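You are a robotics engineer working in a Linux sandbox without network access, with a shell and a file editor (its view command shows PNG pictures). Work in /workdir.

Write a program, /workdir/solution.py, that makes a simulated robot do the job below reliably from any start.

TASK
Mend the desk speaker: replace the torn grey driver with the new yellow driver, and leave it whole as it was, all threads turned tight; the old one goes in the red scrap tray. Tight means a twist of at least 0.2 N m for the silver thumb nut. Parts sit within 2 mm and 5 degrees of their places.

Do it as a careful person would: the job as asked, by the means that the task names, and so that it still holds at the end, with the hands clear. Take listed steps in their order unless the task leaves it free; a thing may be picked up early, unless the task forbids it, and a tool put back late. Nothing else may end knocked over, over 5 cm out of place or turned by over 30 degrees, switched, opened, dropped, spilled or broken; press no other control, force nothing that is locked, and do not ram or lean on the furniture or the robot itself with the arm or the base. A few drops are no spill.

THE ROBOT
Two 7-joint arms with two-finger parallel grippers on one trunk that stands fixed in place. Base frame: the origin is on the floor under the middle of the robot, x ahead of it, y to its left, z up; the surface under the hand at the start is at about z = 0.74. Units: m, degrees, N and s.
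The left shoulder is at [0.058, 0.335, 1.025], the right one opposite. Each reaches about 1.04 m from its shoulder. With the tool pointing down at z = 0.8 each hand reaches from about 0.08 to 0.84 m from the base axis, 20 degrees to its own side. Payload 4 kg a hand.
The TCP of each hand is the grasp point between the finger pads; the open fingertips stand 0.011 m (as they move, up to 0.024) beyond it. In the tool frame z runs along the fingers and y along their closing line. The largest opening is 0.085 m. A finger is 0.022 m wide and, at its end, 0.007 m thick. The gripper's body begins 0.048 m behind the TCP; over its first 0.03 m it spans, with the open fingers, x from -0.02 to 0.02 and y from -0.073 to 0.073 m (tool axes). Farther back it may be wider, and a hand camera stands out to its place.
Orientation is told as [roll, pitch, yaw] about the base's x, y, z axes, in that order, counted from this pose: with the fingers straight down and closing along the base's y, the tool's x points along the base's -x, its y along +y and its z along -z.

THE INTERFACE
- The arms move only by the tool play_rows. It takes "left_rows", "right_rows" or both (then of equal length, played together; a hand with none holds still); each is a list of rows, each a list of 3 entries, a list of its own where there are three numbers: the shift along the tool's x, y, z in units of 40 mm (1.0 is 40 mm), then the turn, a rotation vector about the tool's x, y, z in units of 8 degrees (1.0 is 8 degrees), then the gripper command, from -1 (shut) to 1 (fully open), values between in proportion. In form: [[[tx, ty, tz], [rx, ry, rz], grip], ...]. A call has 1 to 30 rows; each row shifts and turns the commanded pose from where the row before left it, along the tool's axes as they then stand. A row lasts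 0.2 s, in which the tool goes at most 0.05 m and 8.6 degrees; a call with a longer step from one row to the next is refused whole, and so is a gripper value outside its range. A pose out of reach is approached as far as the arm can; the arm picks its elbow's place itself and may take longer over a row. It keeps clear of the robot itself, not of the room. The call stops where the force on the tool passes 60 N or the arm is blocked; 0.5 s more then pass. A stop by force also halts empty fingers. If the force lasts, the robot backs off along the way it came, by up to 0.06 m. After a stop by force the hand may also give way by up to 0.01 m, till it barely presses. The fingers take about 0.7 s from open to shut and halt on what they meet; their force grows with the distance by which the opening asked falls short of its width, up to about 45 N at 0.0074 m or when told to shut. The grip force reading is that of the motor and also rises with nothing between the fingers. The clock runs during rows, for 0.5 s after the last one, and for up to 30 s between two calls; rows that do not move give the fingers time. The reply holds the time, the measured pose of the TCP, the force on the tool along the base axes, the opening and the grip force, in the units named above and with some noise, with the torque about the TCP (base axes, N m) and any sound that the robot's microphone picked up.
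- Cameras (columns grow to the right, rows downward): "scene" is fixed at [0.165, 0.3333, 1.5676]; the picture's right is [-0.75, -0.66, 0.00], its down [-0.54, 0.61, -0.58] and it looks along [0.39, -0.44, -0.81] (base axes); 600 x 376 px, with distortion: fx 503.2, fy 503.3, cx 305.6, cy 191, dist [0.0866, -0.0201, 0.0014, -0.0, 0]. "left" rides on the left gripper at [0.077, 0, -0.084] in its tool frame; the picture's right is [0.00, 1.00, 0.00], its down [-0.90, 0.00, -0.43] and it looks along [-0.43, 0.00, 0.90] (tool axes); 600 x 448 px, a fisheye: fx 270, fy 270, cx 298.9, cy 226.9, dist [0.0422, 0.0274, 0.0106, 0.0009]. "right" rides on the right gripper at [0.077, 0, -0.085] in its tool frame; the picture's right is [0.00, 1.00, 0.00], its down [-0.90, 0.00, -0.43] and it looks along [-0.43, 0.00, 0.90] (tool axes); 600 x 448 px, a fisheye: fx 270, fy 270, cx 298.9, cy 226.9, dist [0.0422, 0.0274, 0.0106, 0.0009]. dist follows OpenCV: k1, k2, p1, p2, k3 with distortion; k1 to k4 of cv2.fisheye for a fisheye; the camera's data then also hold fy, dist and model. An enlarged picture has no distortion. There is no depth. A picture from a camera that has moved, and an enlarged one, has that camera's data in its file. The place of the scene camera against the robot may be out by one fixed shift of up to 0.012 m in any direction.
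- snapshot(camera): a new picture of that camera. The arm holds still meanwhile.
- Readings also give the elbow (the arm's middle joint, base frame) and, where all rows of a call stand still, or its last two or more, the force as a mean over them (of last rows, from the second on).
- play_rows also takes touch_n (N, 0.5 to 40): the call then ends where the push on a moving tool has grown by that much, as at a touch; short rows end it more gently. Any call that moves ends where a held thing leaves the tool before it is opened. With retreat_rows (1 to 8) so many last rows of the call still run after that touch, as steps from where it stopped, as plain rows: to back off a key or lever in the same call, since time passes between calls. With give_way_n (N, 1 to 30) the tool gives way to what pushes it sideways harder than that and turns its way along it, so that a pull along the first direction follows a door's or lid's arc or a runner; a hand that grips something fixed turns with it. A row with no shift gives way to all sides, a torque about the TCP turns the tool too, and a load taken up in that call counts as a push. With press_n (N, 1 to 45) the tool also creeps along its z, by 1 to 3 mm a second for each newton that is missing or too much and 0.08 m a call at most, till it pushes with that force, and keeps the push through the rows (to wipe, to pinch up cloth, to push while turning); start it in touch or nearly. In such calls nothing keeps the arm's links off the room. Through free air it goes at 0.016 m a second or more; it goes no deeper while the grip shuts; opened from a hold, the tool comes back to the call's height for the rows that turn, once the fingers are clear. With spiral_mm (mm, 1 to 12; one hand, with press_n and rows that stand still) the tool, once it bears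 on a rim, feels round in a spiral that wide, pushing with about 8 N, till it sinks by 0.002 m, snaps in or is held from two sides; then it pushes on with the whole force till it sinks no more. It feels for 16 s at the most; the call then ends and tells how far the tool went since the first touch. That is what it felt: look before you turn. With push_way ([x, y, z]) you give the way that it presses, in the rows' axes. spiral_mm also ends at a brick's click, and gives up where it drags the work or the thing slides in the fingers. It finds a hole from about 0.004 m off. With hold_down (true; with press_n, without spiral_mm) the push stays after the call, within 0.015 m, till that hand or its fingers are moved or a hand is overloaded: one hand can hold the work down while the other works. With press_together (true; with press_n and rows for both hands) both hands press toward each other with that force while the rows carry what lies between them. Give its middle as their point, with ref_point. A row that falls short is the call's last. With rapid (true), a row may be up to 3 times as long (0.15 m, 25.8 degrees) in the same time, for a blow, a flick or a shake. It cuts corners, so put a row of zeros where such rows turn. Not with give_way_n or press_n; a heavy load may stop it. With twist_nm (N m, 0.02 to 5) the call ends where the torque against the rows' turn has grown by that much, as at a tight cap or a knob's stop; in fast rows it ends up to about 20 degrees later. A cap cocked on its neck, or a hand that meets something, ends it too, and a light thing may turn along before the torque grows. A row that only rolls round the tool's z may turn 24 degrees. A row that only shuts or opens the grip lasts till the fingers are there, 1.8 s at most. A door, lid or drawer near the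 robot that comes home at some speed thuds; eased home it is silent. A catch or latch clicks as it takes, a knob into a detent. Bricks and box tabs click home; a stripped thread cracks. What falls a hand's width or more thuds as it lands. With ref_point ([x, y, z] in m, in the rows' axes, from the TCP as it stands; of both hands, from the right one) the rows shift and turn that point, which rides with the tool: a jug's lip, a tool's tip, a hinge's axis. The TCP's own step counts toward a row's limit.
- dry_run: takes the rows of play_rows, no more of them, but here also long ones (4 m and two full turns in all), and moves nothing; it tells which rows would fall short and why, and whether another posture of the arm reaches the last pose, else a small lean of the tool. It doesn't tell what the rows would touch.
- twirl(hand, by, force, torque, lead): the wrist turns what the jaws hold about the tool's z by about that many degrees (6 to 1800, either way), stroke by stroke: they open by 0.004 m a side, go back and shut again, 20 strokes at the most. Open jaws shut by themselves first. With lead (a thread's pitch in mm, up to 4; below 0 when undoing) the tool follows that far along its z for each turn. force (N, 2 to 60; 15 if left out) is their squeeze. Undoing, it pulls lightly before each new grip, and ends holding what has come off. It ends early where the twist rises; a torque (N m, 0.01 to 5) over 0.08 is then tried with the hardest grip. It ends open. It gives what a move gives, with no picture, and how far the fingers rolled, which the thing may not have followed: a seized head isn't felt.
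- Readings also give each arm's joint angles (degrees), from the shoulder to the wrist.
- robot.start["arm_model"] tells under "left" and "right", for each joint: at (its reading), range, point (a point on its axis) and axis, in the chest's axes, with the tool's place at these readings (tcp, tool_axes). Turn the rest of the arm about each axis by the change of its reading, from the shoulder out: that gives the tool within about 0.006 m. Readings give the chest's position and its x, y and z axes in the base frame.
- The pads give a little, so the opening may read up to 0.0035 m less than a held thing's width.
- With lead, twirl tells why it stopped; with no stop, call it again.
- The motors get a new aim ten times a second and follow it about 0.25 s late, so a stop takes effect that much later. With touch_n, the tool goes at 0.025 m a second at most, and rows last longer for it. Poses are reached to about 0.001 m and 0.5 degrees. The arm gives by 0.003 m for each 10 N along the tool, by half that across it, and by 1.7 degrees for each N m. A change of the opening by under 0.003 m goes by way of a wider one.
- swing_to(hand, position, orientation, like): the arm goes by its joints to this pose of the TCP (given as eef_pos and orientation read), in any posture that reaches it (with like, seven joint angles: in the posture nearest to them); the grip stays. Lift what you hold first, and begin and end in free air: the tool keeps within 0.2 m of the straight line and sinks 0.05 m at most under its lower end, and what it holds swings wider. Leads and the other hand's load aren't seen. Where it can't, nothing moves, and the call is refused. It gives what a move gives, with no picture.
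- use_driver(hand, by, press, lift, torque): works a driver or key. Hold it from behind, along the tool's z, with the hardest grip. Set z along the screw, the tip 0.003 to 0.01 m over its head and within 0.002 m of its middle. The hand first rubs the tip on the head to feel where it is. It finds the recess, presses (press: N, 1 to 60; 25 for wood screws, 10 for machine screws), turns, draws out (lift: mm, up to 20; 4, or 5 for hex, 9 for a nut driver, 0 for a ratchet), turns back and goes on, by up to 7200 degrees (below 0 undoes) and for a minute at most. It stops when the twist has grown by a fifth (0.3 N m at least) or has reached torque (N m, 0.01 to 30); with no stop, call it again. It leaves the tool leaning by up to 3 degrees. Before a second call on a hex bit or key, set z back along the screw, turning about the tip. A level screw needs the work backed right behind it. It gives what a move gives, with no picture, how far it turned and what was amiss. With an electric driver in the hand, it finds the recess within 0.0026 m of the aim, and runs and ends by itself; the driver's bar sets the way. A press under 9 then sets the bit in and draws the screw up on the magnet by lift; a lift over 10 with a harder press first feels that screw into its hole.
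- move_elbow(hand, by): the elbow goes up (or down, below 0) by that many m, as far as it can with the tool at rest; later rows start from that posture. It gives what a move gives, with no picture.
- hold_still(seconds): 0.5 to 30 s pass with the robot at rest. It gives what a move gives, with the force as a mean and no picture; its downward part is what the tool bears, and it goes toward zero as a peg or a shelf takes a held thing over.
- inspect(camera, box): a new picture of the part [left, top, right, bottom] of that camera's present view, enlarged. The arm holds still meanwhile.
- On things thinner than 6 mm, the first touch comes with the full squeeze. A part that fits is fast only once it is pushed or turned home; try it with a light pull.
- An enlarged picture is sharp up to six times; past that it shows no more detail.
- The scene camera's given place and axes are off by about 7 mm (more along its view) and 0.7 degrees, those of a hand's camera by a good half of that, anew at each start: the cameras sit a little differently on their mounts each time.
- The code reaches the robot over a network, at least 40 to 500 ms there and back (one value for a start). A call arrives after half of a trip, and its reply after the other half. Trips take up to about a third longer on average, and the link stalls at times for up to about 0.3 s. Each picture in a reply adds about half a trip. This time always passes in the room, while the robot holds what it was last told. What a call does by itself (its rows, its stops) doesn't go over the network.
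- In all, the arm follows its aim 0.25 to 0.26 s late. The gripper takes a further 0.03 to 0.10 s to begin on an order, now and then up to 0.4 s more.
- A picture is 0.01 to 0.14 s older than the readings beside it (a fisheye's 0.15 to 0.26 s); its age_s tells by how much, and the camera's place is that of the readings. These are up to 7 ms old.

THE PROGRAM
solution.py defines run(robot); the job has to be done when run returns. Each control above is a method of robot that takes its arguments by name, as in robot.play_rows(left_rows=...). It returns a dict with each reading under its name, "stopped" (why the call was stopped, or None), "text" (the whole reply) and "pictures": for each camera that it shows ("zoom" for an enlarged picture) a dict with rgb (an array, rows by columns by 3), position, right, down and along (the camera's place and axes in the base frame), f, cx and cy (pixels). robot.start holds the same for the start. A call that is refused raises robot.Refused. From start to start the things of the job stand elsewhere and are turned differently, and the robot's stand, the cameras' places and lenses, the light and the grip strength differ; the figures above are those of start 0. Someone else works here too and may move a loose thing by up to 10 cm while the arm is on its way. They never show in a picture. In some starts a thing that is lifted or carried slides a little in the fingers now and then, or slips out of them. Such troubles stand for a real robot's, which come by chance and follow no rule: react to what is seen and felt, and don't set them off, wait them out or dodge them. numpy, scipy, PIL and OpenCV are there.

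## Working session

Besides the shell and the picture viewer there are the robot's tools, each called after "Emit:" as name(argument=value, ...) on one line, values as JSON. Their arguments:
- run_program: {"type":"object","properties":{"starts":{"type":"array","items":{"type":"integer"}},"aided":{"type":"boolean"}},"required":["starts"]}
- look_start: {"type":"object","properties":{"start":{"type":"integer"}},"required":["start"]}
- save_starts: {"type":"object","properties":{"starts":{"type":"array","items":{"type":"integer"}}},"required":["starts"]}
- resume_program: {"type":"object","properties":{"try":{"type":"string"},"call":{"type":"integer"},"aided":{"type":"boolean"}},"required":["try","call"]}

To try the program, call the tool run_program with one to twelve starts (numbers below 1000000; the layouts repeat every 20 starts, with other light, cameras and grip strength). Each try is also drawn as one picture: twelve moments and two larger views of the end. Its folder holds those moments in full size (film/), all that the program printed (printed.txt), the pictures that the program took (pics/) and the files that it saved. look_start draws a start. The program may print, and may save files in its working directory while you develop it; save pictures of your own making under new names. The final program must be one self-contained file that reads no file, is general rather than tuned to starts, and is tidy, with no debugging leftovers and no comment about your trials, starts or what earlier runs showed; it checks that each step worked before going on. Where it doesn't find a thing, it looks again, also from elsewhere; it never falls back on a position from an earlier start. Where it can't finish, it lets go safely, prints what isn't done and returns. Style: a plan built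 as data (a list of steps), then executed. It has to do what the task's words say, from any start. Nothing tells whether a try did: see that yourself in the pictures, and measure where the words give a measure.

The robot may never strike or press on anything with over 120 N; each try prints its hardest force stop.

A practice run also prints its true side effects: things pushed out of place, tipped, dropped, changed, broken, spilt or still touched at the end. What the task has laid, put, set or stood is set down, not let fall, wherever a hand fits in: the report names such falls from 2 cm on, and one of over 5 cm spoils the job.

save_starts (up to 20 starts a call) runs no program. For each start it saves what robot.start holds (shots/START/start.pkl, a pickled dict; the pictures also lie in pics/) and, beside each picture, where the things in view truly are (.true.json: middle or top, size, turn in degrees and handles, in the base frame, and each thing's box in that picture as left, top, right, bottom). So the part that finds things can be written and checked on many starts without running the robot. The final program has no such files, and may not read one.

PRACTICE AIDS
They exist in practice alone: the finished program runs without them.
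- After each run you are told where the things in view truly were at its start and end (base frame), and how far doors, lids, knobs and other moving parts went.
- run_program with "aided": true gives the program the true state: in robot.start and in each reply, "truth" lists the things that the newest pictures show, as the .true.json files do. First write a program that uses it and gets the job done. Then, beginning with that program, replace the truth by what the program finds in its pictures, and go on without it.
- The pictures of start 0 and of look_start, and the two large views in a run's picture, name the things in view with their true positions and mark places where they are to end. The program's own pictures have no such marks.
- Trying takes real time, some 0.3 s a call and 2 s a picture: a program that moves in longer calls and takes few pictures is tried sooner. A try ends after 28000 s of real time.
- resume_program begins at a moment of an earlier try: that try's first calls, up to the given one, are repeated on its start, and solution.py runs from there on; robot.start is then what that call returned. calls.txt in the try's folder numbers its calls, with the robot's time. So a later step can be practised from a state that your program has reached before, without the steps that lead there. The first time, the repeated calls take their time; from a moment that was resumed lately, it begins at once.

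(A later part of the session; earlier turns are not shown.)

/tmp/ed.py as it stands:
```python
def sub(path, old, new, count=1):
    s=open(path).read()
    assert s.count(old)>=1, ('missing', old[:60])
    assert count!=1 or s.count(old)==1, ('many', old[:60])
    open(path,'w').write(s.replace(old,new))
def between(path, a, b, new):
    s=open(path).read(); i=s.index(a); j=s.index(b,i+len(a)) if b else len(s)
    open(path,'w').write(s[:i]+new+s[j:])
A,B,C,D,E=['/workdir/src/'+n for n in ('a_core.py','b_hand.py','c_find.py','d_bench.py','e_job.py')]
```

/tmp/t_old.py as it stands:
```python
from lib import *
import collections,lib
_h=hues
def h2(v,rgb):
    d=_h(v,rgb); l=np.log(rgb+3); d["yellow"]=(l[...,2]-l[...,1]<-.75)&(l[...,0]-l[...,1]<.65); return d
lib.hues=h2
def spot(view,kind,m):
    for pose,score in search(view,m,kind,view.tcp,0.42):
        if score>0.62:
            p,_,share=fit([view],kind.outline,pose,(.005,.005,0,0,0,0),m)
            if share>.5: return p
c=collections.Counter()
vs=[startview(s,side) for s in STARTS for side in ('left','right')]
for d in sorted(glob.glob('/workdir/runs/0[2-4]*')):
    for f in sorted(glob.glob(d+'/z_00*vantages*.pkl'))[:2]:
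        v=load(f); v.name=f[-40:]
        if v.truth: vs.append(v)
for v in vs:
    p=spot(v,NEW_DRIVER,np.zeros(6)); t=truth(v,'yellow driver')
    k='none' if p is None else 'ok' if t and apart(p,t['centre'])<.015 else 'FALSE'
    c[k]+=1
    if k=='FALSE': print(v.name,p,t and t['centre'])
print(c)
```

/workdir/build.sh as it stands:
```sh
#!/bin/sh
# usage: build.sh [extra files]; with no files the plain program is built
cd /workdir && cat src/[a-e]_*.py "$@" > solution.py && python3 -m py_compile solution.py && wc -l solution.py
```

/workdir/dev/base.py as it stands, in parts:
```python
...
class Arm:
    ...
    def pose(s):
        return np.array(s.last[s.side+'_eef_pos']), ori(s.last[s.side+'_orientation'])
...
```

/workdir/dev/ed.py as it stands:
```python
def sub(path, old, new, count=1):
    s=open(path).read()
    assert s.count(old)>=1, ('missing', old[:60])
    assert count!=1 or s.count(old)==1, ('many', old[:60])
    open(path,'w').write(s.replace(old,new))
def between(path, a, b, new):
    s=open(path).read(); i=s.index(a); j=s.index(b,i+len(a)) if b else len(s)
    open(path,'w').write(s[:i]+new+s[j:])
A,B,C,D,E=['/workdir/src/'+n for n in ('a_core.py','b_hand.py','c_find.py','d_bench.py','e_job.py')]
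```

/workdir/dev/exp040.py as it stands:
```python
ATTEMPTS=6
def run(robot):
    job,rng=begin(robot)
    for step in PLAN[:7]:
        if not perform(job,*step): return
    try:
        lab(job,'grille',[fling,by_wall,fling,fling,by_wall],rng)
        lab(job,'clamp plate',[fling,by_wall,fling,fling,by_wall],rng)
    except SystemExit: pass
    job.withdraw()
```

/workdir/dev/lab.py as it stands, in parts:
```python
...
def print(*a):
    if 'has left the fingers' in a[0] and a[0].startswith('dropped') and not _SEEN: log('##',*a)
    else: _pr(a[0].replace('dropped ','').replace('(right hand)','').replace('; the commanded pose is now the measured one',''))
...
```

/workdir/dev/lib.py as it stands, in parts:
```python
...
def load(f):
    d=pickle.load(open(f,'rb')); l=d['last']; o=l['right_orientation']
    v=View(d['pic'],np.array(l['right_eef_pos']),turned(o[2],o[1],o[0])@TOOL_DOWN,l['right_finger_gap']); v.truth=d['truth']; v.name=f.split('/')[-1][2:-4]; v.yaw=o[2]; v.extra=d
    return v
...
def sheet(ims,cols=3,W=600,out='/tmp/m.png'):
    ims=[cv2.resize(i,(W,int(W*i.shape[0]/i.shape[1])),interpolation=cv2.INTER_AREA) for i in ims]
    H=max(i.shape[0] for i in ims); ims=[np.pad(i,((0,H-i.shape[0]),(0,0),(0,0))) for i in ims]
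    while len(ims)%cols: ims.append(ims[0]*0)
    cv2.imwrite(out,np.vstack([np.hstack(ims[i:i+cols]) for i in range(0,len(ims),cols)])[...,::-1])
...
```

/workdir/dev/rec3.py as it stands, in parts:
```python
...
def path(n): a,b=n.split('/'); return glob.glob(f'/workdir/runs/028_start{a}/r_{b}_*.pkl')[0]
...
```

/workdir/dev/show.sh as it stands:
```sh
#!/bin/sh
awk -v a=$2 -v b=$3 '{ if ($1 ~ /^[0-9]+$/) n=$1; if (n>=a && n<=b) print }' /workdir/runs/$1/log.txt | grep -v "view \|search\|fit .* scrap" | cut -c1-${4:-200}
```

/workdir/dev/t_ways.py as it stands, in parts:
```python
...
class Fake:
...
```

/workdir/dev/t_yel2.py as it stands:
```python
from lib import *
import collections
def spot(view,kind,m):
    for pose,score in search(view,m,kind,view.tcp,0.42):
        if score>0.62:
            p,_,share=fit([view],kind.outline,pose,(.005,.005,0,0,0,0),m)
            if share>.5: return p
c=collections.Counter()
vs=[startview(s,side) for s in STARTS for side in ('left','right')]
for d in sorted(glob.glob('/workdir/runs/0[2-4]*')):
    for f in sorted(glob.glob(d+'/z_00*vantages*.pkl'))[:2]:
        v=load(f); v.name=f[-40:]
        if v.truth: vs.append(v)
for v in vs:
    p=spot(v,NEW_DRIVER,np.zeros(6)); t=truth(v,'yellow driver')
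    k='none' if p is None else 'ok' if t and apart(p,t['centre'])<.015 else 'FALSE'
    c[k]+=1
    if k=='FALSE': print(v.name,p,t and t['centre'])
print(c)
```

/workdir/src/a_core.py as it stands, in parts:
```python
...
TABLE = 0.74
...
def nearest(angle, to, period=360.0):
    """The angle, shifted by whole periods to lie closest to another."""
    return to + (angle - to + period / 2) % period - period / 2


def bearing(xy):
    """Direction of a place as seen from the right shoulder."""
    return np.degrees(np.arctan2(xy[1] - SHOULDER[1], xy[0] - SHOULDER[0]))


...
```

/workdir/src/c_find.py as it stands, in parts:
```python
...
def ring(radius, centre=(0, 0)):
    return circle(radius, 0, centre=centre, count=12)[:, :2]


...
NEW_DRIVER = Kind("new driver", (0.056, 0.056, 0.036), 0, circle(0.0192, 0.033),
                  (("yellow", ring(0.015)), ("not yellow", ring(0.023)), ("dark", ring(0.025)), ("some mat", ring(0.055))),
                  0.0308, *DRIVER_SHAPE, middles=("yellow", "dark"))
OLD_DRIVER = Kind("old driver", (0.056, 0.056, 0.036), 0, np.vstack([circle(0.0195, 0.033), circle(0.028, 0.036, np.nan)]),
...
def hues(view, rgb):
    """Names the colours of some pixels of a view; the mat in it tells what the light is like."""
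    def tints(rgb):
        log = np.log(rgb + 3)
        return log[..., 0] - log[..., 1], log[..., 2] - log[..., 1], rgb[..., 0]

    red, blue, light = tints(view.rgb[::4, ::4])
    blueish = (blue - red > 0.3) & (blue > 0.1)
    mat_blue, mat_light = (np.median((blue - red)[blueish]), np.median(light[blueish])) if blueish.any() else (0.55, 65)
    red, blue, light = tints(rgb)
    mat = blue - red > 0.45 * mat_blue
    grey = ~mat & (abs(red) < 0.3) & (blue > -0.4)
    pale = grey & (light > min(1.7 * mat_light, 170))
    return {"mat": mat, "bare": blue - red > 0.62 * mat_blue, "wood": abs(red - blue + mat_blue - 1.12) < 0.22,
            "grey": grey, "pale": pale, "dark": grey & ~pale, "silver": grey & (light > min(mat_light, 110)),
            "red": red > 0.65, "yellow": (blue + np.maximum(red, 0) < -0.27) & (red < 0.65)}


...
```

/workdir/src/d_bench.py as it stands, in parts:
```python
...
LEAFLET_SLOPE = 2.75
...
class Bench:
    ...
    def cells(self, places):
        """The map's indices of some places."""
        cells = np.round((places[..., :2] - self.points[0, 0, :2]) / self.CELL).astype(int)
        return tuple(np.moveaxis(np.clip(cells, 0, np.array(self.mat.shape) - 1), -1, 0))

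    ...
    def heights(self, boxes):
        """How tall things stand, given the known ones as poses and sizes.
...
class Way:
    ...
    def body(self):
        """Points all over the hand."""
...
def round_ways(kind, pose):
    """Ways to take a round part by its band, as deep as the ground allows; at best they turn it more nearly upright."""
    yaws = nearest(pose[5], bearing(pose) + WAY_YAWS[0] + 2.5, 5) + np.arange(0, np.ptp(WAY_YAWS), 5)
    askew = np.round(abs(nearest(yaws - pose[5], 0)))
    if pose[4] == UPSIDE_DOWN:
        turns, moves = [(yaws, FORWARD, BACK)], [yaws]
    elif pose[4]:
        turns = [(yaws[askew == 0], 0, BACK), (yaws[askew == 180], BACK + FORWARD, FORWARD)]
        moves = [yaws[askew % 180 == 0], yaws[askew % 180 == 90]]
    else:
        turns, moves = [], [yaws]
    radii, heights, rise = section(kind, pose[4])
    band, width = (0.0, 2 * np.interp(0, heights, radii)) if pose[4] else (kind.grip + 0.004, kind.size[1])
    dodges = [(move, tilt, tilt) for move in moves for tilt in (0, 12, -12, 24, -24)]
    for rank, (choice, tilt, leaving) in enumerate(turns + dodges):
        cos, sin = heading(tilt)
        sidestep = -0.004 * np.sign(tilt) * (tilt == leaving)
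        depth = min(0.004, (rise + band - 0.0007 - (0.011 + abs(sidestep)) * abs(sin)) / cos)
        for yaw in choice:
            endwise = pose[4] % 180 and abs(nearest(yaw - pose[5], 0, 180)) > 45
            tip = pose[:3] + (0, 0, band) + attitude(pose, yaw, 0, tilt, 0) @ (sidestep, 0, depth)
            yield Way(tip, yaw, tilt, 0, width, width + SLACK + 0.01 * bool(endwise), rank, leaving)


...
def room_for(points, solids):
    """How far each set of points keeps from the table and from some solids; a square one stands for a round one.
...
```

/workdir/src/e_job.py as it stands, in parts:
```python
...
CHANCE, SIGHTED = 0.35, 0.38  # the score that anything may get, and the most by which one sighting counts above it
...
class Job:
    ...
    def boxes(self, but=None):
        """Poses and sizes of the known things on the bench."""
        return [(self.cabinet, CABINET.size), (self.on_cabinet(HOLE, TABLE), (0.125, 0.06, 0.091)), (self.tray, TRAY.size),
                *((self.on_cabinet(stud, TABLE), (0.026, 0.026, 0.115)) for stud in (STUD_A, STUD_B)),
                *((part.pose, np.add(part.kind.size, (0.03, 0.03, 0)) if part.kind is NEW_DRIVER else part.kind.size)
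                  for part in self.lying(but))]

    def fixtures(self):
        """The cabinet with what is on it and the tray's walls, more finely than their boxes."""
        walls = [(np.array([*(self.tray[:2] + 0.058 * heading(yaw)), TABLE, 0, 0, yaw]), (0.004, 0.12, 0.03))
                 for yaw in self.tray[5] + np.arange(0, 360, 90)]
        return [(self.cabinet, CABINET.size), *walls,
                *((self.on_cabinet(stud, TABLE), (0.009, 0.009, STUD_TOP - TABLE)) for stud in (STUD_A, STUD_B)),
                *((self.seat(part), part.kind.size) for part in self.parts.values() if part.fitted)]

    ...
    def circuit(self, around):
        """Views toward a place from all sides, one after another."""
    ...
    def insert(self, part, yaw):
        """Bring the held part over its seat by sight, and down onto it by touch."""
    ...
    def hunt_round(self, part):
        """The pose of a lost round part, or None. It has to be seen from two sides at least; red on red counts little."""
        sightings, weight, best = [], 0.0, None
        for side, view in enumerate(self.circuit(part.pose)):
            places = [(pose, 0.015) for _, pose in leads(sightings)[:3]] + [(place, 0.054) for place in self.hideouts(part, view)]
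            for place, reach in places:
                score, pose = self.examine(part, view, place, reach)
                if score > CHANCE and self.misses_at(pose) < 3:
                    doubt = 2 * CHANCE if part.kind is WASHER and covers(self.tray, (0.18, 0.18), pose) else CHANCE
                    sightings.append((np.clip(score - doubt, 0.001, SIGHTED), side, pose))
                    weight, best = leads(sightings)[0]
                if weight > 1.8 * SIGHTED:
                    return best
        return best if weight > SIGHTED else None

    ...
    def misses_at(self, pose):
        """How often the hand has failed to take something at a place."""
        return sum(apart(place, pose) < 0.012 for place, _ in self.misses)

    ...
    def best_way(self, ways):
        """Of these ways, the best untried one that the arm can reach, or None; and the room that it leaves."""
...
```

```bash
cd /workdir/dev; cp /tmp/t_old.py t_old.py; timeout 280 python3 t_old.py; rm t_old.py; cd ..; sh dev/show.sh 043_start6 632 692 190 | grep -v "strays\|circuit\|RECOG\|fit " | cut -c1-200 ; cd dev; python3 - <<'EOF'
from lib import *
fs=sorted(glob.glob('/workdir/runs/043_start6/z_*circuit.pkl')); fs=[f for f in fs if 634<int(f.split('z_')[1][:3])<720]
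sheet([load(f).data['rgb'] for f in fs[:6]],3,560)
EOF
```

```text
Counter({'ok': 99, 'none': 36})
632 travel      985.7 [ 0.4675 -0.2389  1.0405] y-172 e [-2.5  3.4  0.5] [-0.   0.1  0.1] F [-0.1, 0.5, 0.5] T 0.02 g 0.0123 0.0 j7 -12.3 el -0.3516  
634 travel      989.9 [ 0.3962 -0.2524  0.9609] y-331 e [-1.7 -0.1  0.9] [-0.   0.2 -0.2] F [0.5, -0.5, 0.1] T 0.01 g 0.0853 0.1 j7 -114.4 el -0.0699  
640 travel      993.8 [ 0.4714 -0.3652  0.9917] y-319 e [-0.3 -0.  -0.1] [0.1 0.2 0.3] F [0.2, -0.1, 0.4] T -0.03 g 0.0853 0.1 j7 -95.4 el -0.1559  
649 travel      998.9 [ 0.5654 -0.3621  1.0408] y-273 e [0.1 0.4 0.8] [ 0.1 -0.2 -0.1] F [0.1, 0.9, 0.1] T 0.01 g 0.0853 0.0 j7 -62.8 el -0.2072  
      FOUND [  0.5604  -0.2072   0.75     0.     -90.      42.    ] ([0.561, -0.206, 0.749], 90) calls 18
      WAY Way(tip=array([ 0.5604, -0.2072,  0.746 ]), yaw=np.float64(-318.0), tilt=0, cant=0, width=np.float64(0.02), opening=np.float64(0.033), rank=0, leaving=50) -0.01860159370576652
      WAY Way(tip=array([ 0.5523, -0.2079,  0.7523]), yaw=np.float64(-325.5781716405085), tilt=12, cant=0, width=0, opening=0, rank=1.0, leaving=0) -0.005866108713742234
652 travel     1002.2 [ 0.5639 -0.199   0.9073] y-326 e [ 0.6  1.4 -1.2] [-0.2 -0.1  0.1] F [-0.2, -0.6, -0.3] T 0.01 g 0.0 31.6 j7 -120.7 el -0.0715  
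653 come_at    1003.7 [ 0.5633 -0.199   0.9089] y-326 e [-0.1  1.   0.8] [ 0.1 -0.1  0.1] F [-0.4, 0.3, -0.5] T 0.03 g 0.0 31.3 j7 -128.3 el -0.0737  
654 come_at    1009.9 [ 0.5579 -0.2041  0.7842] y-326 e [ 2.9  1.9 16.3] [ 0.1 -0.1  0.1] F [0.5, -0.8, 0.3] T -0.01 g 0.0 31.5 j7 -124.5 el -0.0509 STOP  the force on the tool changed by as
655 drag       1013.3 [ 0.542  -0.1507  0.7807] y-325 e [-1.7  0.3 -3.5] [-0.   0.2  0.1] F [-0.3, -0.2, 0.4] T -0.02 g 0.0 31.1 j7 -130.5 el -0.0282  
656 drag       1014.5 [ 0.5418 -0.1518  0.8006] y-325 e [-0.2 -1.1 -0.1] [-0.   0.2 -0. ] F [-0.5, 0.1, 0.2] T -0.03 g 0.0 31.2 j7 -130.8 el -0.0325  
657 travel     1017.7 [ 0.429  -0.1776  0.965 ] y-322 e [-1.8 -2.  -1.7] [-0.1 -0.2  0. ] F [0.5, -0.5, 0.3] T -0.03 g 0.0853 0.0 j7 -122.6 el -0.0815  
663 travel     1022.1 [ 0.5205 -0.2713  1.0208] y-307 e [ 0.3 -0.1 -0.9] [-0.2  0.   0. ] F [0.1, 0.5, -0.4] T 0.01 g 0.0853 0.0 j7 -102.2 el -0.1414  
      FOUND [  0.5603  -0.2057   0.75     0.     -90.     228.    ] ([0.561, -0.206, 0.749], 90) calls 9
      WAY Way(tip=array([ 0.5603, -0.2057,  0.746 ]), yaw=np.float64(-132.0), tilt=0, cant=0, width=np.float64(0.02), opening=np.float64(0.033), rank=0, leaving=50) -0.019159341129349784
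666 travel     1026.9 [ 0.5598 -0.2038  0.8954] y-132 e [-0.5  1.9 -0.6] [-0.1 -0.1 -0.2] F [0.3, -0.4, 0.0] T -0.01 g 0.0338 0.2 j7 7.2 el -0.3943  
667 come_at    1028.1 [ 0.5605 -0.2045  0.8967] y-132 e [0.3 0.7 0.9] [-0.1 -0.2 -0.2] F [0.3, 0.5, 0.0] T 0.04 g 0.0338 0.0 j7 7.3 el -0.395  
668 come_at    1033.7 [ 0.5608 -0.2064  0.7905] y-132 e [ 0.5 -0.7 21.2] [-0.1 -0.1 -0.2] F [0.4, -0.9, 0.7] T 0.02 g 0.033 0.1 j7 3.1 el -0.3863 STOP  the force on the tool changed by as mu
## outer washer: the fingers met something over the outer washer
669 free_hand  1034.7 [ 0.5611 -0.2064  0.792 ] y-132 e [0.3 0.  1.5] [ 0.1 -0.1  0. ] F [2.9, -2.6, 2.6] T -0.02 g 0.046 0.1 j7 3.2 el -0.3895  
670 travel     1037.9 [ 0.4693 -0.243   1.0401] y-172 e [-0.7 -0.7  0.1] [ 0.2 -0.2  0. ] F [0.2, -1.1, 0.6] T 0.01 g 0.0465 0.0 j7 -17.7 el -0.3818  
672 travel     1041.9 [ 0.4431 -0.214   0.9742] y-328 e [-0.3  1.3 -0.2] [-0.2  0.2 -0.1] F [-0.3, 1.1, 0.8] T -0.03 g 0.0851 0.0 j7 -130.9 el -0.1324  
681 travel     1047.2 [ 0.5248 -0.318   1.0254] y-313 e [2.2 1.7 2.3] [-0.1 -0.1  0.1] F [0.6, -0.5, -0.1] T -0.03 g 0.0851 0.1 j7 -107.4 el -0.1876  
      FOUND [  0.5603  -0.206    0.75     0.     -90.      48.    ] ([0.561, -0.206, 0.749], 90) calls 12
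      WAY Way(tip=array([ 0.5623, -0.2037,  0.7453]), yaw=np.float64(-312.0), tilt=12, cant=0, width=np.float64(0.02), opening=np.float64(0.033), rank=3, leaving=12) -0.01948104615813242
      WAY Way(tip=array([ 0.5528, -0.218 ,  0.7523]), yaw=np.float64(-206.69544572309056), tilt=12, cant=0, width=0, opening=0, rank=1.0, leaving=0) 0.0010405388170231789
684 travel     1051.1 [ 0.54   -0.2114  0.9075] y-207 e [-0.9  0.6 -1. ] [0.4 0.1 0.1] F [-0.2, 0.5, -0.1] T 0.03 g 0.0 30.9 j7 -46.0 el -0.3119  
685 come_at    1052.5 [ 0.54   -0.2116  0.9082] y-207 e [-0.6  0.2  0. ] [-0.2 -0.  -0. ] F [0.0, 0.3, -0.3] T 0.0 g 0.0 31.0 j7 -57.3 el -0.2853  
686 come_at    1059.0 [ 0.5487 -0.216   0.776 ] y-207 e [-1.1  0.5  8.1] [-0.2  0.1 -0. ] F [0.3, 0.4, 1.4] T 0.01 g 0.0 31.5 j7 -62.5 el -0.2477 STOP  the force on the tool changed by as mu
687 drag       1062.5 [ 0.5371 -0.2691  0.7656] y-207 e [  2.6   0.  -10.4] [ 0.  -0.1  0. ] F [1.3, 0.8, 2.6] T -0.05 g 0.0 31.4 j7 -58.1 el -0.2822  
688 drag       1063.7 [ 0.5367 -0.2699  0.784 ] y-207 e [-0.4 -0.8 -1.6] [-0.  -0.1  0.1] F [0.0, -0.6, -0.2] T -0.01 g 0.0 31.4 j7 -57.0 el -0.285  
689 travel     1068.9 [ 0.4278 -0.2606  0.9661] y-333 e [-0.9 -3.4  0.7] [ 0.2  0.3 -0.1] F [0.2, 0.0, 0.2] T -0.02 g 0.0853 0.1 j7 -128.9 el -0.1486  Traceback (most recent call last):
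  File "<stdin>", line 3, in <module>
  File "/workdir/dev/lib.py", line 24, in sheet
    H=max(i.shape[0] for i in ims); ims=[np.pad(i,((0,H-i.shape[0]),(0,0),(0,0))) for i in ims]
ValueError: max() iterable argument is empty
```

View /tmp/m.png

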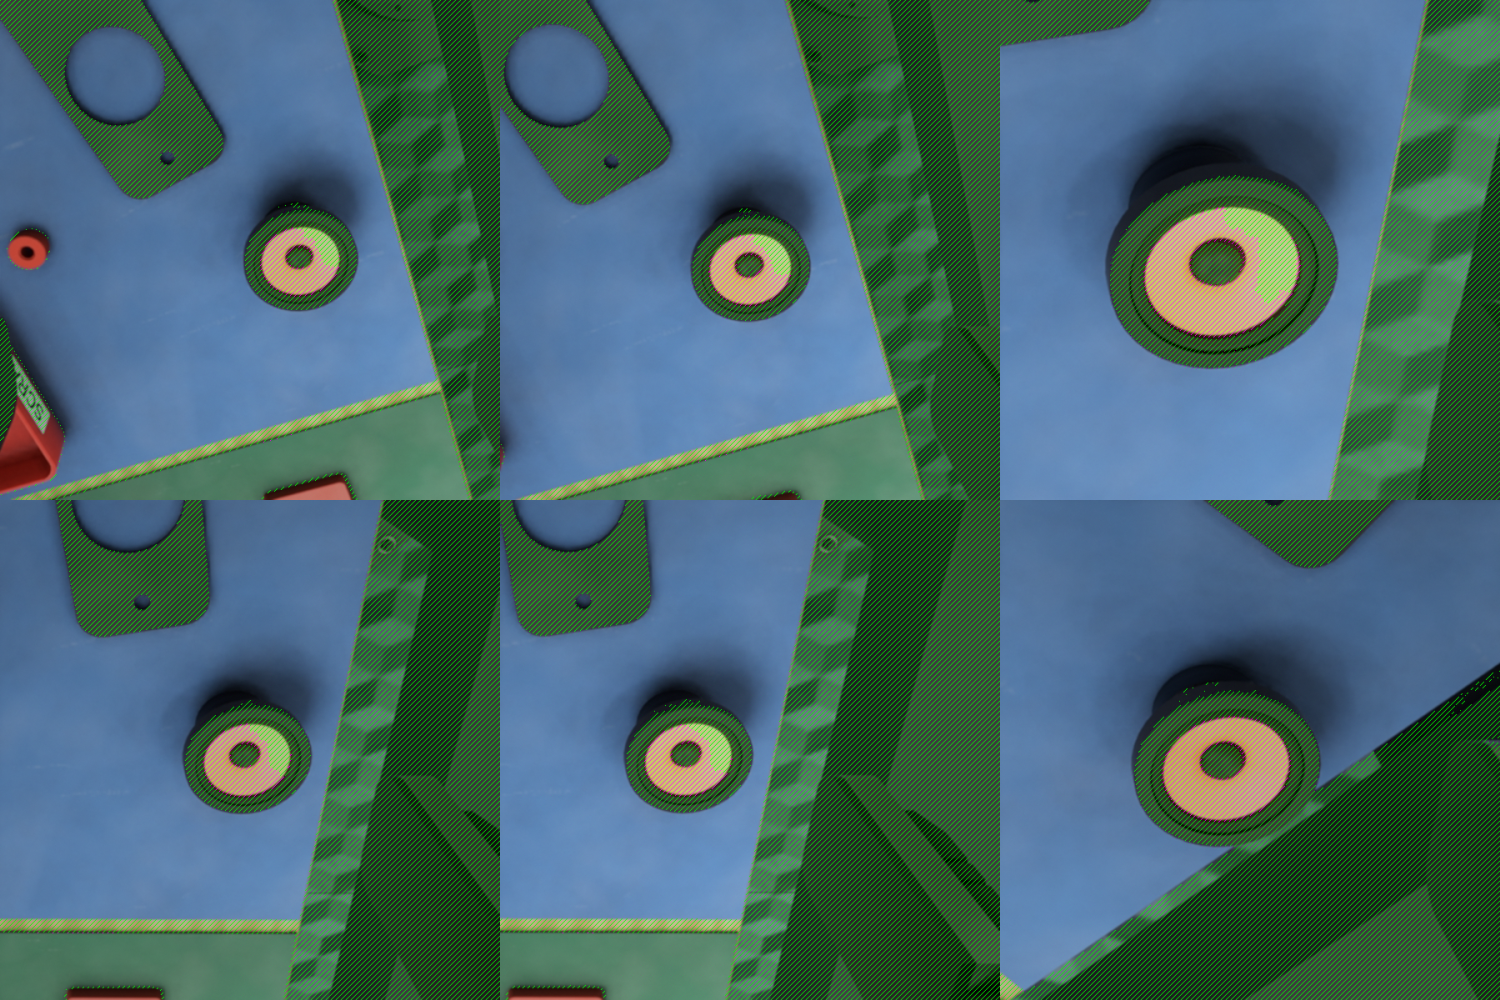

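```bash
cd /workdir && python3 - <<'EOF'
import sys; sys.path.insert(0,'dev')
from ed import *
sub(C,'''"yellow": (blue + np.maximum(red, 0) < -0.27) & (red < 0.65)}''','''"yellow": (blue < -0.75) & (red < 0.65),
            "yellowish": (blue + np.maximum(red, 0) < -0.27) & (red < 0.65)}''')
sub(C,'''(("yellow", ring(0.015)), ("not yellow"''','''(("yellowish", ring(0.015)), ("not yellow"''')
sub(C,'''middles=("yellow", "dark")''','''middles=("yellowish", "dark")''')
EOF
cd dev; timeout 280 python3 t_yel2.py; ls /workdir/runs/043_start6 | grep "z_6[3-9]" | grep -v examine; python3 - <<'EOF'
from lib import *
fs=sorted(glob.glob('/workdir/runs/043_start6/z_*.pkl')); fs=[f for f in fs if 634<int(f.split('z_')[1].split('_')[0])<720 and 'examine' not in f]
sheet([load(f).data['rgb'] for f in fs[:6]],3,560)
EOF
```

```text
Counter({'ok': 99, 'none': 36})
z_633_vantages.pkl
z_635_hunt_round.pkl
z_641_hunt_round.pkl
z_650_hunt_round.pkl
z_658_hunt_round.pkl
z_664_hunt_round.pkl
z_671_vantages.pkl
z_673_hunt_round.pkl
z_682_hunt_round.pkl
z_690_hunt_round.pkl
z_697_hunt_round.pkl
```

View /tmp/m.png

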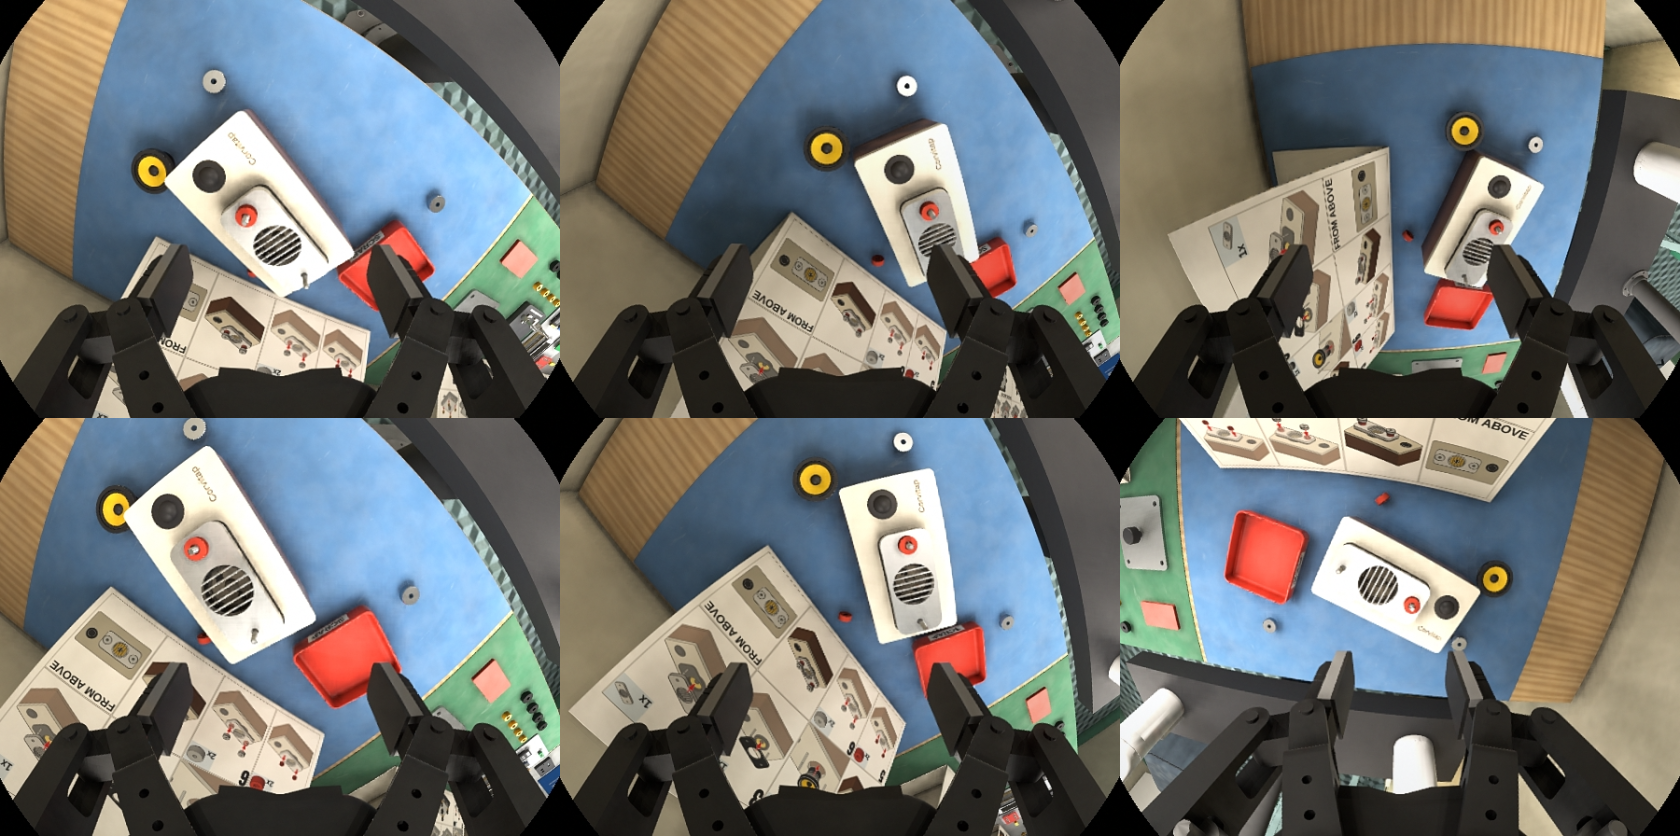

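```bash
cd /workdir && python3 - <<'EOF'
import sys; sys.path.insert(0,'dev')
from ed import *
sub(D,"moves = [yaws[askew % 180 == 0], yaws[askew % 180 == 90]]","moves = [yaws[askew % 180 == 0], yaws[askew % 180 == 90], yaws[askew % 90 != 0]]")
sub(D,"endwise = pose[4] % 180 and abs(nearest(yaw - pose[5], 0, 180)) > 45","endwise = pose[4] % 180 and abs(nearest(yaw - pose[5], 0, 180)) > 2")
sub(E,"""                if score > CHANCE and self.misses_at(pose) < 3:
""","""                if score > CHANCE:
""")
sub(E,"sightings.append((np.clip(score - doubt, 0.001, SIGHTED), side, pose))","sightings.append((np.clip(score - doubt, 0.001, SIGHTED) / (1 + self.misses_at(pose) / 2), side, pose))")
EOF
cat dev/t_ways.py | head -40; ls runs/043_start6/h_*
```

```text
from lib import *
exec(compile(open('/workdir/src/e_job.py').read(),'e_job','exec'))
last=load(glob.glob('/workdir/runs/037_start0/z_003*')[0]).extra['last']
class Fake:
    class Refused(Exception): pass
    start=last
def setup(x):
    job=Job(Fake()); D=x['D']; job.cabinet,job.tray=x['cab'],D['tray']; job.bench.mat,job.bench.bare,job.bench.ever_bare=D['bench']
    for k,(f,p,l) in D['parts'].items(): job.parts[k].fitted,job.parts[k].pose,job.parts[k].laid=f,p,l
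    part=job.parts['grille' if x['tag'].startswith('grill') else 'clamp plate']; part.lost=True; part.fitted=False
    return job,part
if __name__=='__main__':
  for x in pickle.load(open('/tmp/flats.pkl','rb')):
    job,part=setup(x); pose=x['q'] if x['share']>.5 else x['p']; t0=time.time()
    loc=(pose[:2]-job.cabinet[:2])@turned(job.cabinet[5])[:2,:2]
    txt='%-2s %-6s sh%.2f loc %s z%3.0f r%4.0f p%4.0f y%4.0f'%(x['r'].split('start')[1],x['tag'],x['share'],np.round(loc*1e3),(pose[2]-TABLE)*1e3,pose[3],pose[4],nearest(pose[5]-job.cabinet[5],0,180))
    try:
        w,room=job.best_way(flat_ways(part.kind,pose)) if setattr(part,"pose",pose) is None else 0; l=(w.tip-pose[:3])@axes_of(pose)
        print(txt,'| room %5.1f yaw %4.0f tilt %3.0f cant %3.0f dodge %3.0f along %3.0f h %.0f'%(room*1e3,w.yaw-bearing(w.tip),w.tilt,w.cant,w.leaving,l[0]*1e3,l[2]*1e3),'%.1fs'%(time.time()-t0))
    except Trouble as e: print(txt,e)
runs/043_start6/h_1008.pkl
runs/043_start6/h_120.pkl
runs/043_start6/h_143.pkl
runs/043_start6/h_172.pkl
runs/043_start6/h_192.pkl
runs/043_start6/h_224.pkl
runs/043_start6/h_259.pkl
runs/043_start6/h_279.pkl
runs/043_start6/h_307.pkl
runs/043_start6/h_326.pkl
runs/043_start6/h_370.pkl
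runs/043_start6/h_395.pkl
runs/043_start6/h_416.pkl
runs/043_start6/h_445.pkl
runs/043_start6/h_465.pkl
runs/043_start6/h_613.pkl
runs/043_start6/h_651.pkl
runs/043_start6/h_665.pkl
runs/043_start6/h_683.pkl
```

```bash
cd /workdir/dev && cat > t_h.py <<'EOF'
from t_ways import *
def job_of(f):
    h=pickle.load(open(f,'rb')); job=Job(Fake()); job.cabinet,job.tray=h['cabinet'],h['tray']; job.bench.mat,job.bench.bare,job.bench.ever_bare=h['bench']
    for k,(a,p,l,lost) in h['parts'].items(): q=job.parts[k]; q.fitted,q.pose,q.laid,q.lost=a,p,l,lost
    return job,job.parts[h['name']],h['pose']
if __name__=='__main__':
  for f in sys.argv[1:]:
    job,part,pose=job_of(f); t0=time.time()
    ways=list((flat_ways if part.kind.symmetry else round_ways)(part.kind,pose)); w,room=job.best_way(ways)
    print(f[-22:],part.name,pose,len(ways),'room %.1f'%(room*1e3),w and (round(w.yaw-pose[5])%360,round(w.yaw-bearing(pose)),w.tilt,w.leaving,w.rank),'%.1fs'%(time.time()-t0))
EOF
python3 t_h.py ../runs/043_start6/h_651.pkl ../runs/043_start6/h_370.pkl ../runs/043_start6/h_143.pkl ../runs/042_start13/h_68*.pkl; python3 - <<'EOF'
from t_h import *
job,part,pose=job_of('../runs/043_start6/h_651.pkl')
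print(job.cabinet)
for w in round_ways(part.kind,pose):
    if w.tilt in(0,12,-12) and round(w.yaw-pose[5])%10==0 and w.tilt==w.leaving and abs(w.yaw+205)<35:
        P=w.body()[None]
        known=[*job.boxes(),(part.pose,part.kind.size)]
        unk=job.bench.heights([(p,(*s[:2],0)) for p,s in known])[job.bench.cells(P)]
        b=np.where(unk>0,(P[...,2]-TABLE-unk)/LEAFLET_SLOPE-.003,1)[0]; i=b.argmin()
        print(round(w.yaw),w.tilt,w.reachable,'fix %.0f'%(1e3*room_for(P,job.fixtures())[0]),'leaf %.0f'%(1e3*b[i]),P[0,i])
EOF
```

```text
s/043_start6/h_651.pkl outer washer [  0.5604  -0.2072   0.75     0.     -90.      42.    ] 212 room -6.5 (115, -217, 12, 12, 13) 0.2s
s/043_start6/h_370.pkl inner nut [   0.5283   -0.2791    0.7453    0.     -180.        0.    ] 252 room -4.8 (145, -222, 0, 0, 1) 0.2s
s/043_start6/h_143.pkl inner nut [   0.3293   -0.1139    0.7452    0.     -180.        0.    ] 252 room 14.9 (200, -199, -30, 50, 0) 0.2s
/042_start13/h_681.pkl outer washer [  0.5883  -0.3215   0.75     0.     -90.      48.    ] 212 room 13.7 (340, -333, 0, 0, 12) 0.1s
[  0.4498  -0.2423   0.74     0.       0.     246.7387]
-228 0 True fix -7 leaf -18 [ 0.6459 -0.2648  0.836 ]
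-228 12 True fix -29 leaf 3 [ 0.6298 -0.2469  0.8541]
-228 -12 True fix 5 leaf -47 [ 0.659  -0.2793  0.8125]
-238 0 True fix -13 leaf -13 [ 0.6346 -0.2787  0.836 ]
-218 0 True fix 0 leaf -28 [ 0.6546 -0.249   0.836 ]
-208 0 True fix 9 leaf -33 [ 0.6604 -0.2321  0.836 ]
-198 0 True fix 11 leaf -38 [ 0.6632 -0.2143  0.836 ]
-188 0 True fix 7 leaf -38 [ 0.6629 -0.1963  0.836 ]
-178 0 True fix 1 leaf -33 [ 0.6595 -0.1787  0.836 ]
-238 12 True fix -37 leaf -1 [ 0.6213 -0.1726  0.813 ]
-218 12 True fix -20 leaf -2 [ 0.6357 -0.2343  0.8541]
-208 12 True fix -9 leaf -7 [ 0.6392 -0.2208  0.8541]
-198 12 True fix -5 leaf -7 [ 0.6404 -0.2069  0.8541]
-188 12 True fix -7 leaf -7 [ 0.6391 -0.193   0.8541]
-178 12 True fix -12 leaf -2 [ 0.6355 -0.1795  0.8541]
-238 -12 True fix -3 leaf -32 [ 0.645  -0.2954  0.8125]
-218 -12 True fix 13 leaf -52 [ 0.67   -0.2611  0.8125]
-208 -12 True fix 22 leaf -62 [ 0.6777 -0.2413  0.8125]
-198 -12 True fix 22 leaf -62 [ 0.6819 -0.2204  0.8125]
-188 -12 True fix 17 leaf -62 [ 0.6823 -0.1991  0.8125]
-178 -12 True fix 11 leaf -62 [ 0.6791 -0.178   0.8125]
```

```bash
cd /workdir && cp -r src bak/src_044 && ./build.sh dev/hook.py dev/lab.py dev/exp040.py
```

```text
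1849 solution.py
```

Emit:
run_program(starts=[3,4,7,15], aided=true)

```text
start 3: the program ran to its end; ended at 702 s after 330 calls; force stops 0; side effects: none; picture: runs/044_start3/film.png
truly, at the start (base frame, m): wooden speaker cabinet middle [0.49, -0.166, 0.796], turned -91.0 degrees; new yellow driver middle [0.516, -0.3, 0.758], turned -82.0 degrees; black clamp plate middle [0.49, -0.142, 0.82], turned -91.0 degrees; silver grille middle [0.49, -0.142, 0.826], turned -91.0 degrees; red rubber washer middle [0.491, -0.095, 0.835], turned -91.0 degrees; red rubber washer middle [0.489, -0.189, 0.835], turned -91.0 degrees; silver thumb nut middle [0.491, -0.095, 0.847], turned -91.0 degrees; silver thumb nut middle [0.489, -0.189, 0.847], turned -91.0 degrees; torn grey driver middle [0.49, -0.142, 0.8], turned -91.0 degrees; scrap top [0.487, 0.077, 0.744], turned -170.0 degrees; red scrap tray middle [0.487, 0.077, 0.755], turned -170.0 degrees; desk speaker leaflet middle [0.687, -0.079, 0.873], turned -87.0 degrees; press plate middle [0.495, 0.365, 0.757], turned -90.0 degrees; red silicone pad middle [0.325, 0.355, 0.744], turned 0.0 degrees
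truly, at the end (base frame, m): wooden speaker cabinet middle [0.488, -0.166, 0.796], turned -89.0 degrees; new yellow driver middle [0.516, -0.3, 0.758], turned -82.0 degrees; black clamp plate middle [0.487, -0.142, 0.82], turned -89.0 degrees; silver grille middle [0.591, -0.14, 0.764], turned -87.0 degrees; red rubber washer middle [0.38, 0.05, 0.744], turned -85.0 degrees; red rubber washer middle [0.46, -0.381, 0.744], turned -93.0 degrees; silver thumb nut middle [0.348, -0.178, 0.747], turned 155.0 degrees; silver thumb nut middle [0.399, -0.308, 0.747], turned -107.0 degrees; torn grey driver middle [0.488, -0.142, 0.8], turned -89.0 degrees; scrap top [0.487, 0.077, 0.744], turned -170.0 degrees; desk speaker leaflet middle [0.687, -0.079, 0.873], turned -87.0 degrees; black thumb nut middle [0.282, 0.489, 0.747], turned -90.0 degrees; red silicone pad middle [0.325, 0.355, 0.744], turned 0.0 degrees; yellow buffer middle [0.342, 0.5, 0.746], turned -90.0 degrees; black thumb nut middle [0.282, 0.551, 0.747], turned -90.0 degrees; yellow buffer middle [0.342, 0.555, 0.746], turned -90.0 degrees
LAB grille ok 73s | 122 (-24,-0,86 t0 y1) p0 e1 0/0>0 r21 sunk0/0 => tilt 0 off 1
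LAB grille ok 124s | 162 (-72,-138,5 t180 y-11) p0 e1 0/0>0 r10 sunk1/180 sunk0/0 => tilt 0 off 1
524 grille: the grille can't be found
573 grille: the fingers met something over the grille
619 grille: the fingers haven't closed on the grille
647 grille: the grille can't be found
696 grille: the fingers haven't closed on the grille
LAB grille FAILED 221s | 224 unseen (-24,103,24 t133 y2) | 243 (-24,103,24 t133 y2) p-78 e46 55/19>-30 r-2 | 265 (-24,103,24 t133 y2) p60 e54 30/0>-30 r21 | 288 unseen (-24,103,24 t133 y2) | 307 (-24,103,24 t133 y2) p-85 e38 55/-2>-30 r0 => tilt 133 off 38

start 4: the program ran to its end; ended at 1277 s after 641 calls; force stops 0; side effects: none; picture: runs/044_start4/film.png
truly, at the start (base frame, m): wooden speaker cabinet middle [0.438, -0.02, 0.796], turned -68.0 degrees; new yellow driver middle [0.549, -0.202, 0.758], turned -79.0 degrees; black clamp plate middle [0.429, 0.002, 0.82], turned -68.0 degrees; silver grille middle [0.429, 0.002, 0.826], turned -68.0 degrees; red rubber washer middle [0.411, 0.045, 0.835], turned -68.0 degrees; red rubber washer middle [0.446, -0.042, 0.835], turned -68.0 degrees; silver thumb nut middle [0.411, 0.045, 0.847], turned -68.0 degrees; silver thumb nut middle [0.446, -0.042, 0.847], turned -68.0 degrees; torn grey driver middle [0.429, 0.002, 0.8], turned -68.0 degrees; scrap top [0.56, 0.205, 0.744], turned -90.0 degrees; red scrap tray middle [0.56, 0.205, 0.755], turned -90.0 degrees; press plate middle [0.545, 0.415, 0.757], turned -90.0 degrees; red silicone pad middle [0.375, 0.405, 0.744], turned 0.0 degrees; desk speaker leaflet middle [0.742, 0.012, 0.873], turned -92.0 degrees
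truly, at the end (base frame, m): wooden speaker cabinet middle [0.438, -0.02, 0.796], turned -67.0 degrees; new yellow driver middle [0.549, -0.202, 0.758], turned -79.0 degrees; black clamp plate middle [0.38, 0.158, 0.742], turned -30.0 degrees; silver grille middle [0.549, 0.07, 0.745], turned 169.0 degrees; red rubber washer middle [0.331, -0.161, 0.744], turned -67.0 degrees; red rubber washer middle [0.571, -0.101, 0.744], turned -46.0 degrees; silver thumb nut middle [0.306, -0.144, 0.747], turned 28.0 degrees; silver thumb nut middle [0.569, 0.002, 0.747], turned -9.0 degrees; torn grey driver middle [0.429, 0.002, 0.8], turned -67.0 degrees; scrap top [0.56, 0.205, 0.744], turned -90.0 degrees; red silicone pad middle [0.375, 0.405, 0.744], turned 0.0 degrees; red scrap tray middle [0.56, 0.205, 0.755], turned -90.0 degrees; black thumb nut middle [0.332, 0.539, 0.747], turned -90.0 degrees; yellow buffer middle [0.392, 0.55, 0.746], turned -90.0 degrees; black thumb nut middle [0.332, 0.601, 0.747], turned -90.0 degrees; yellow buffer middle [0.392, 0.605, 0.746], turned -90.0 degrees
LAB grille ok 77s | 128 (17,134,11 t14 y43) p0 e0 14/13>15 r3 sunk0/0 => tilt 0 off 1
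485 grille: the grille isn't where it was seen
LAB grille ok 174s | 168 (-49,150,5 t180 y26) p0 e1 0/0>0 r7 sunk1/180 | 219 (233,-156,5 t0 y-6) p0 e1 0/0>0 r31 sunk0/0 => tilt 0 off 1
585 grille: the grille can't be found
LAB grille ok 119s | 260 unseen (14,26,94 t48 y-12) | 281 (15,26,94 t48 y-12) p0 e3 28/-56>45 r-2 sunk0/0 => tilt 0 off 1
LAB grille ok 69s | 321 (-22,2,105 t17 y-2) p-12 e2 -12/12>0 r43 sunk0/0 => tilt 0 off 1
LAB grille ok 163s | 361 (9,-125,12 t165 y36) p0 e1 14/15>15 r-6 D0/0>0 r26 | 382 (36,-147,12 t165 y35) p0 e0 14/14>15 r-2 sunk1/180 sunk0/0 => tilt 0 off 1
LAB clamp plate ok 69s | 446 (-24,40,75 t12 y5) p-1 e0 -1/11>0 r20 => tilt 0 off 0
LAB clamp plate ok 115s | 483 (-21,-99,2 t0 y13) p0 e1 44/0>45 r-9 D0/0>0 r10 | 504 (-55,-125,2 t0 y2) p0 e1 29/0>30 r4 => tilt 0 off 2
LAB clamp plate ok 64s | 541 (-23,-1,80 t0 y0) p0 e1 0/0>0 r7 => tilt 0 off 1
LAB clamp plate ok 66s | 578 (-23,0,85 t10 y0) p-9 e0 -5/1>-15 r36 => tilt 0 off 1
LAB clamp plate ok 67s | 615 (4,-138,9 t173 y-7) p-6 e0 6/2>0 r7 => tilt 180 off 1

start 7: the program ran to its end; ended at 689 s after 308 calls; force stops 0; side effects: none; picture: runs/044_start7/film.png
truly, at the start (base frame, m): wooden speaker cabinet middle [0.409, -0.09, 0.796], turned -100.0 degrees; new yellow driver middle [0.48, -0.182, 0.758], turned -77.0 degrees; black clamp plate middle [0.413, -0.066, 0.82], turned -100.0 degrees; silver grille middle [0.413, -0.066, 0.826], turned -100.0 degrees; red rubber washer middle [0.422, -0.02, 0.835], turned -100.0 degrees; red rubber washer middle [0.405, -0.113, 0.835], turned -100.0 degrees; silver thumb nut middle [0.422, -0.02, 0.847], turned -100.0 degrees; silver thumb nut middle [0.405, -0.113, 0.847], turned -100.0 degrees; torn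 grey driver middle [0.413, -0.066, 0.8], turned -100.0 degrees; scrap top [0.431, 0.127, 0.744], turned 103.0 degrees; red scrap tray middle [0.431, 0.127, 0.755], turned 103.0 degrees; desk speaker leaflet middle [0.686, -0.084, 0.873], turned -101.0 degrees
truly, at the end (base frame, m): wooden speaker cabinet middle [0.408, -0.09, 0.796], turned -100.0 degrees; new yellow driver middle [0.48, -0.183, 0.758], turned -78.0 degrees; black clamp plate middle [0.412, -0.066, 0.82], turned -100.0 degrees; silver grille middle [0.487, -0.054, 0.768], turned -105.0 degrees; red rubber washer middle [0.501, -0.08, 0.744], turned -9.0 degrees; red rubber washer middle [0.481, -0.28, 0.744], turned -81.0 degrees; silver thumb nut middle [0.319, 0.109, 0.747], turned 56.0 degrees; silver thumb nut middle [0.31, 0.041, 0.747], turned -34.0 degrees; torn grey driver middle [0.412, -0.066, 0.8], turned -100.0 degrees; scrap top [0.431, 0.127, 0.744], turned 103.0 degrees; red scrap tray middle [0.431, 0.127, 0.755], turned 103.0 degrees; red silicone pad middle [0.375, 0.455, 0.744], turned 0.0 degrees; black thumb nut middle [0.332, 0.589, 0.747], turned -90.0 degrees; yellow buffer middle [0.392, 0.6, 0.746], turned -90.0 degrees; press plate middle [0.545, 0.465, 0.757], turned -90.0 degrees; black thumb nut middle [0.332, 0.651, 0.747], turned -90.0 degrees
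LAB grille ok 90s | 133 (-36,-17,94 t34 y-1) p5 e3 7/33>15 r14 sunk0/0 => tilt 0 off 0
LAB grille ok 84s | 173 (18,115,26 t20 y-34) p19 e1 34/-3>15 r5 sunk0/0 => tilt 0 off 1
539 grille: the grille can't be found
575 grille: the grille can't be found
610 grille: the grille can't be found
646 grille: the grille can't be found
681 grille: the grille can't be found
LAB grille FAILED 194s | 213 unseen (-48,73,28 t90 y-5) | 232 unseen (-48,71,28 t90 y-5) | 251 unseen (-48,71,28 t90 y-5) | 270 unseen (-48,71,28 t90 y-5) | 289 unseen (-48,71,28 t90 y-5) => tilt 90 off 75

start 15: the program ran to its end; ended at 828 s after 352 calls; force stops 1, the hardest at 60 N; side effects: none; picture: runs/044_start15/film.png
truly, at the start (base frame, m): wooden speaker cabinet middle [0.47, -0.215, 0.796], turned -107.0 degrees; new yellow driver middle [0.494, -0.365, 0.758], turned -103.0 degrees; black clamp plate middle [0.477, -0.192, 0.82], turned -107.0 degrees; silver grille middle [0.477, -0.192, 0.826], turned -107.0 degrees; red rubber washer middle [0.491, -0.147, 0.835], turned -107.0 degrees; red rubber washer middle [0.463, -0.237, 0.835], turned -107.0 degrees; silver thumb nut middle [0.491, -0.147, 0.847], turned -107.0 degrees; silver thumb nut middle [0.463, -0.237, 0.847], turned -107.0 degrees; torn grey driver middle [0.477, -0.192, 0.8], turned -107.0 degrees; scrap top [0.455, 0.035, 0.744], turned 58.0 degrees; red scrap tray middle [0.455, 0.035, 0.755], turned 58.0 degrees; desk speaker leaflet middle [0.681, -0.14, 0.873], turned -92.0 degrees; red silicone pad middle [0.325, 0.305, 0.744], turned 0.0 degrees; press plate middle [0.495, 0.315, 0.757], turned -90.0 degrees
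truly, at the end (base frame, m): wooden speaker cabinet middle [0.471, -0.215, 0.796], turned -104.0 degrees; new yellow driver middle [0.494, -0.365, 0.758], turned -103.0 degrees; black clamp plate middle [0.478, -0.192, 0.82], turned -104.0 degrees; silver grille middle [0.449, -0.229, 0.834], turned -85.0 degrees; red rubber washer middle [0.521, -0.04, 0.744], turned -50.0 degrees; red rubber washer middle [0.56, -0.43, 0.744], turned -51.0 degrees; silver thumb nut middle [0.329, -0.249, 0.747], turned -85.0 degrees; silver thumb nut middle [0.37, -0.058, 0.747], turned -15.0 degrees; torn grey driver middle [0.477, -0.192, 0.8], turned -104.0 degrees; scrap top [0.455, 0.035, 0.744], turned 58.0 degrees; black thumb nut middle [0.282, 0.439, 0.747], turned -90.0 degrees; yellow buffer middle [0.342, 0.45, 0.746], turned -90.0 degrees; black thumb nut middle [0.282, 0.501, 0.747], turned -90.0 degrees; yellow buffer middle [0.342, 0.505, 0.746], turned -90.0 degrees; red silicone pad middle [0.325, 0.305, 0.744], turned 0.0 degrees; press plate middle [0.495, 0.315, 0.757], turned -90.0 degrees
427 grille: the fingers met something over the grille
525 grille: the fingers haven't closed on the grille
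626 grille: stopped in row 1 : the force on the tool passed its limit at 60 N (the readings are from after the stop)
720 grille: the fingers met something over the grille
822 grille: the fingers haven't closed on the grille
LAB grille FAILED 508s | 131 (20,-19,94 t48 y19) p0 e304 13/-10>15 r-48 D0/0>0 r92 | 152 (20,-19,94 t48 y19) p0 e307 0/-3>0 r-59 | 174 (20,-19,94 t48 y19) p1 e310 46/-7>45 r-60 D0/0>0 r44 | 195 (20,-19,94 t48 y19) p-5 e302 20/-3>15 r7 | 219 (20,-19,94 t48 y19) p1 e306 13/-1>15 r-26 D0/0>0 r41 | 240 (20,-19,94 t48 y19) p0 e308 0/4>0 r-65 | 263 (20,-18,94 t48 y19) p-1 e303 13/-8>15 r-53 D0/0>0 r66 | 284 (20,-18,94 t48 y19) p0 e305 45/-4>45 r-58 | 308 (19,-19,94 t48 y19) p0 e303 -30/4>-30 r-69 D0/0>0 r32 | 329 (19,-19,94 t48 y19) p-6 e304 -6/0>0 r12 => tilt 48 off 304
```

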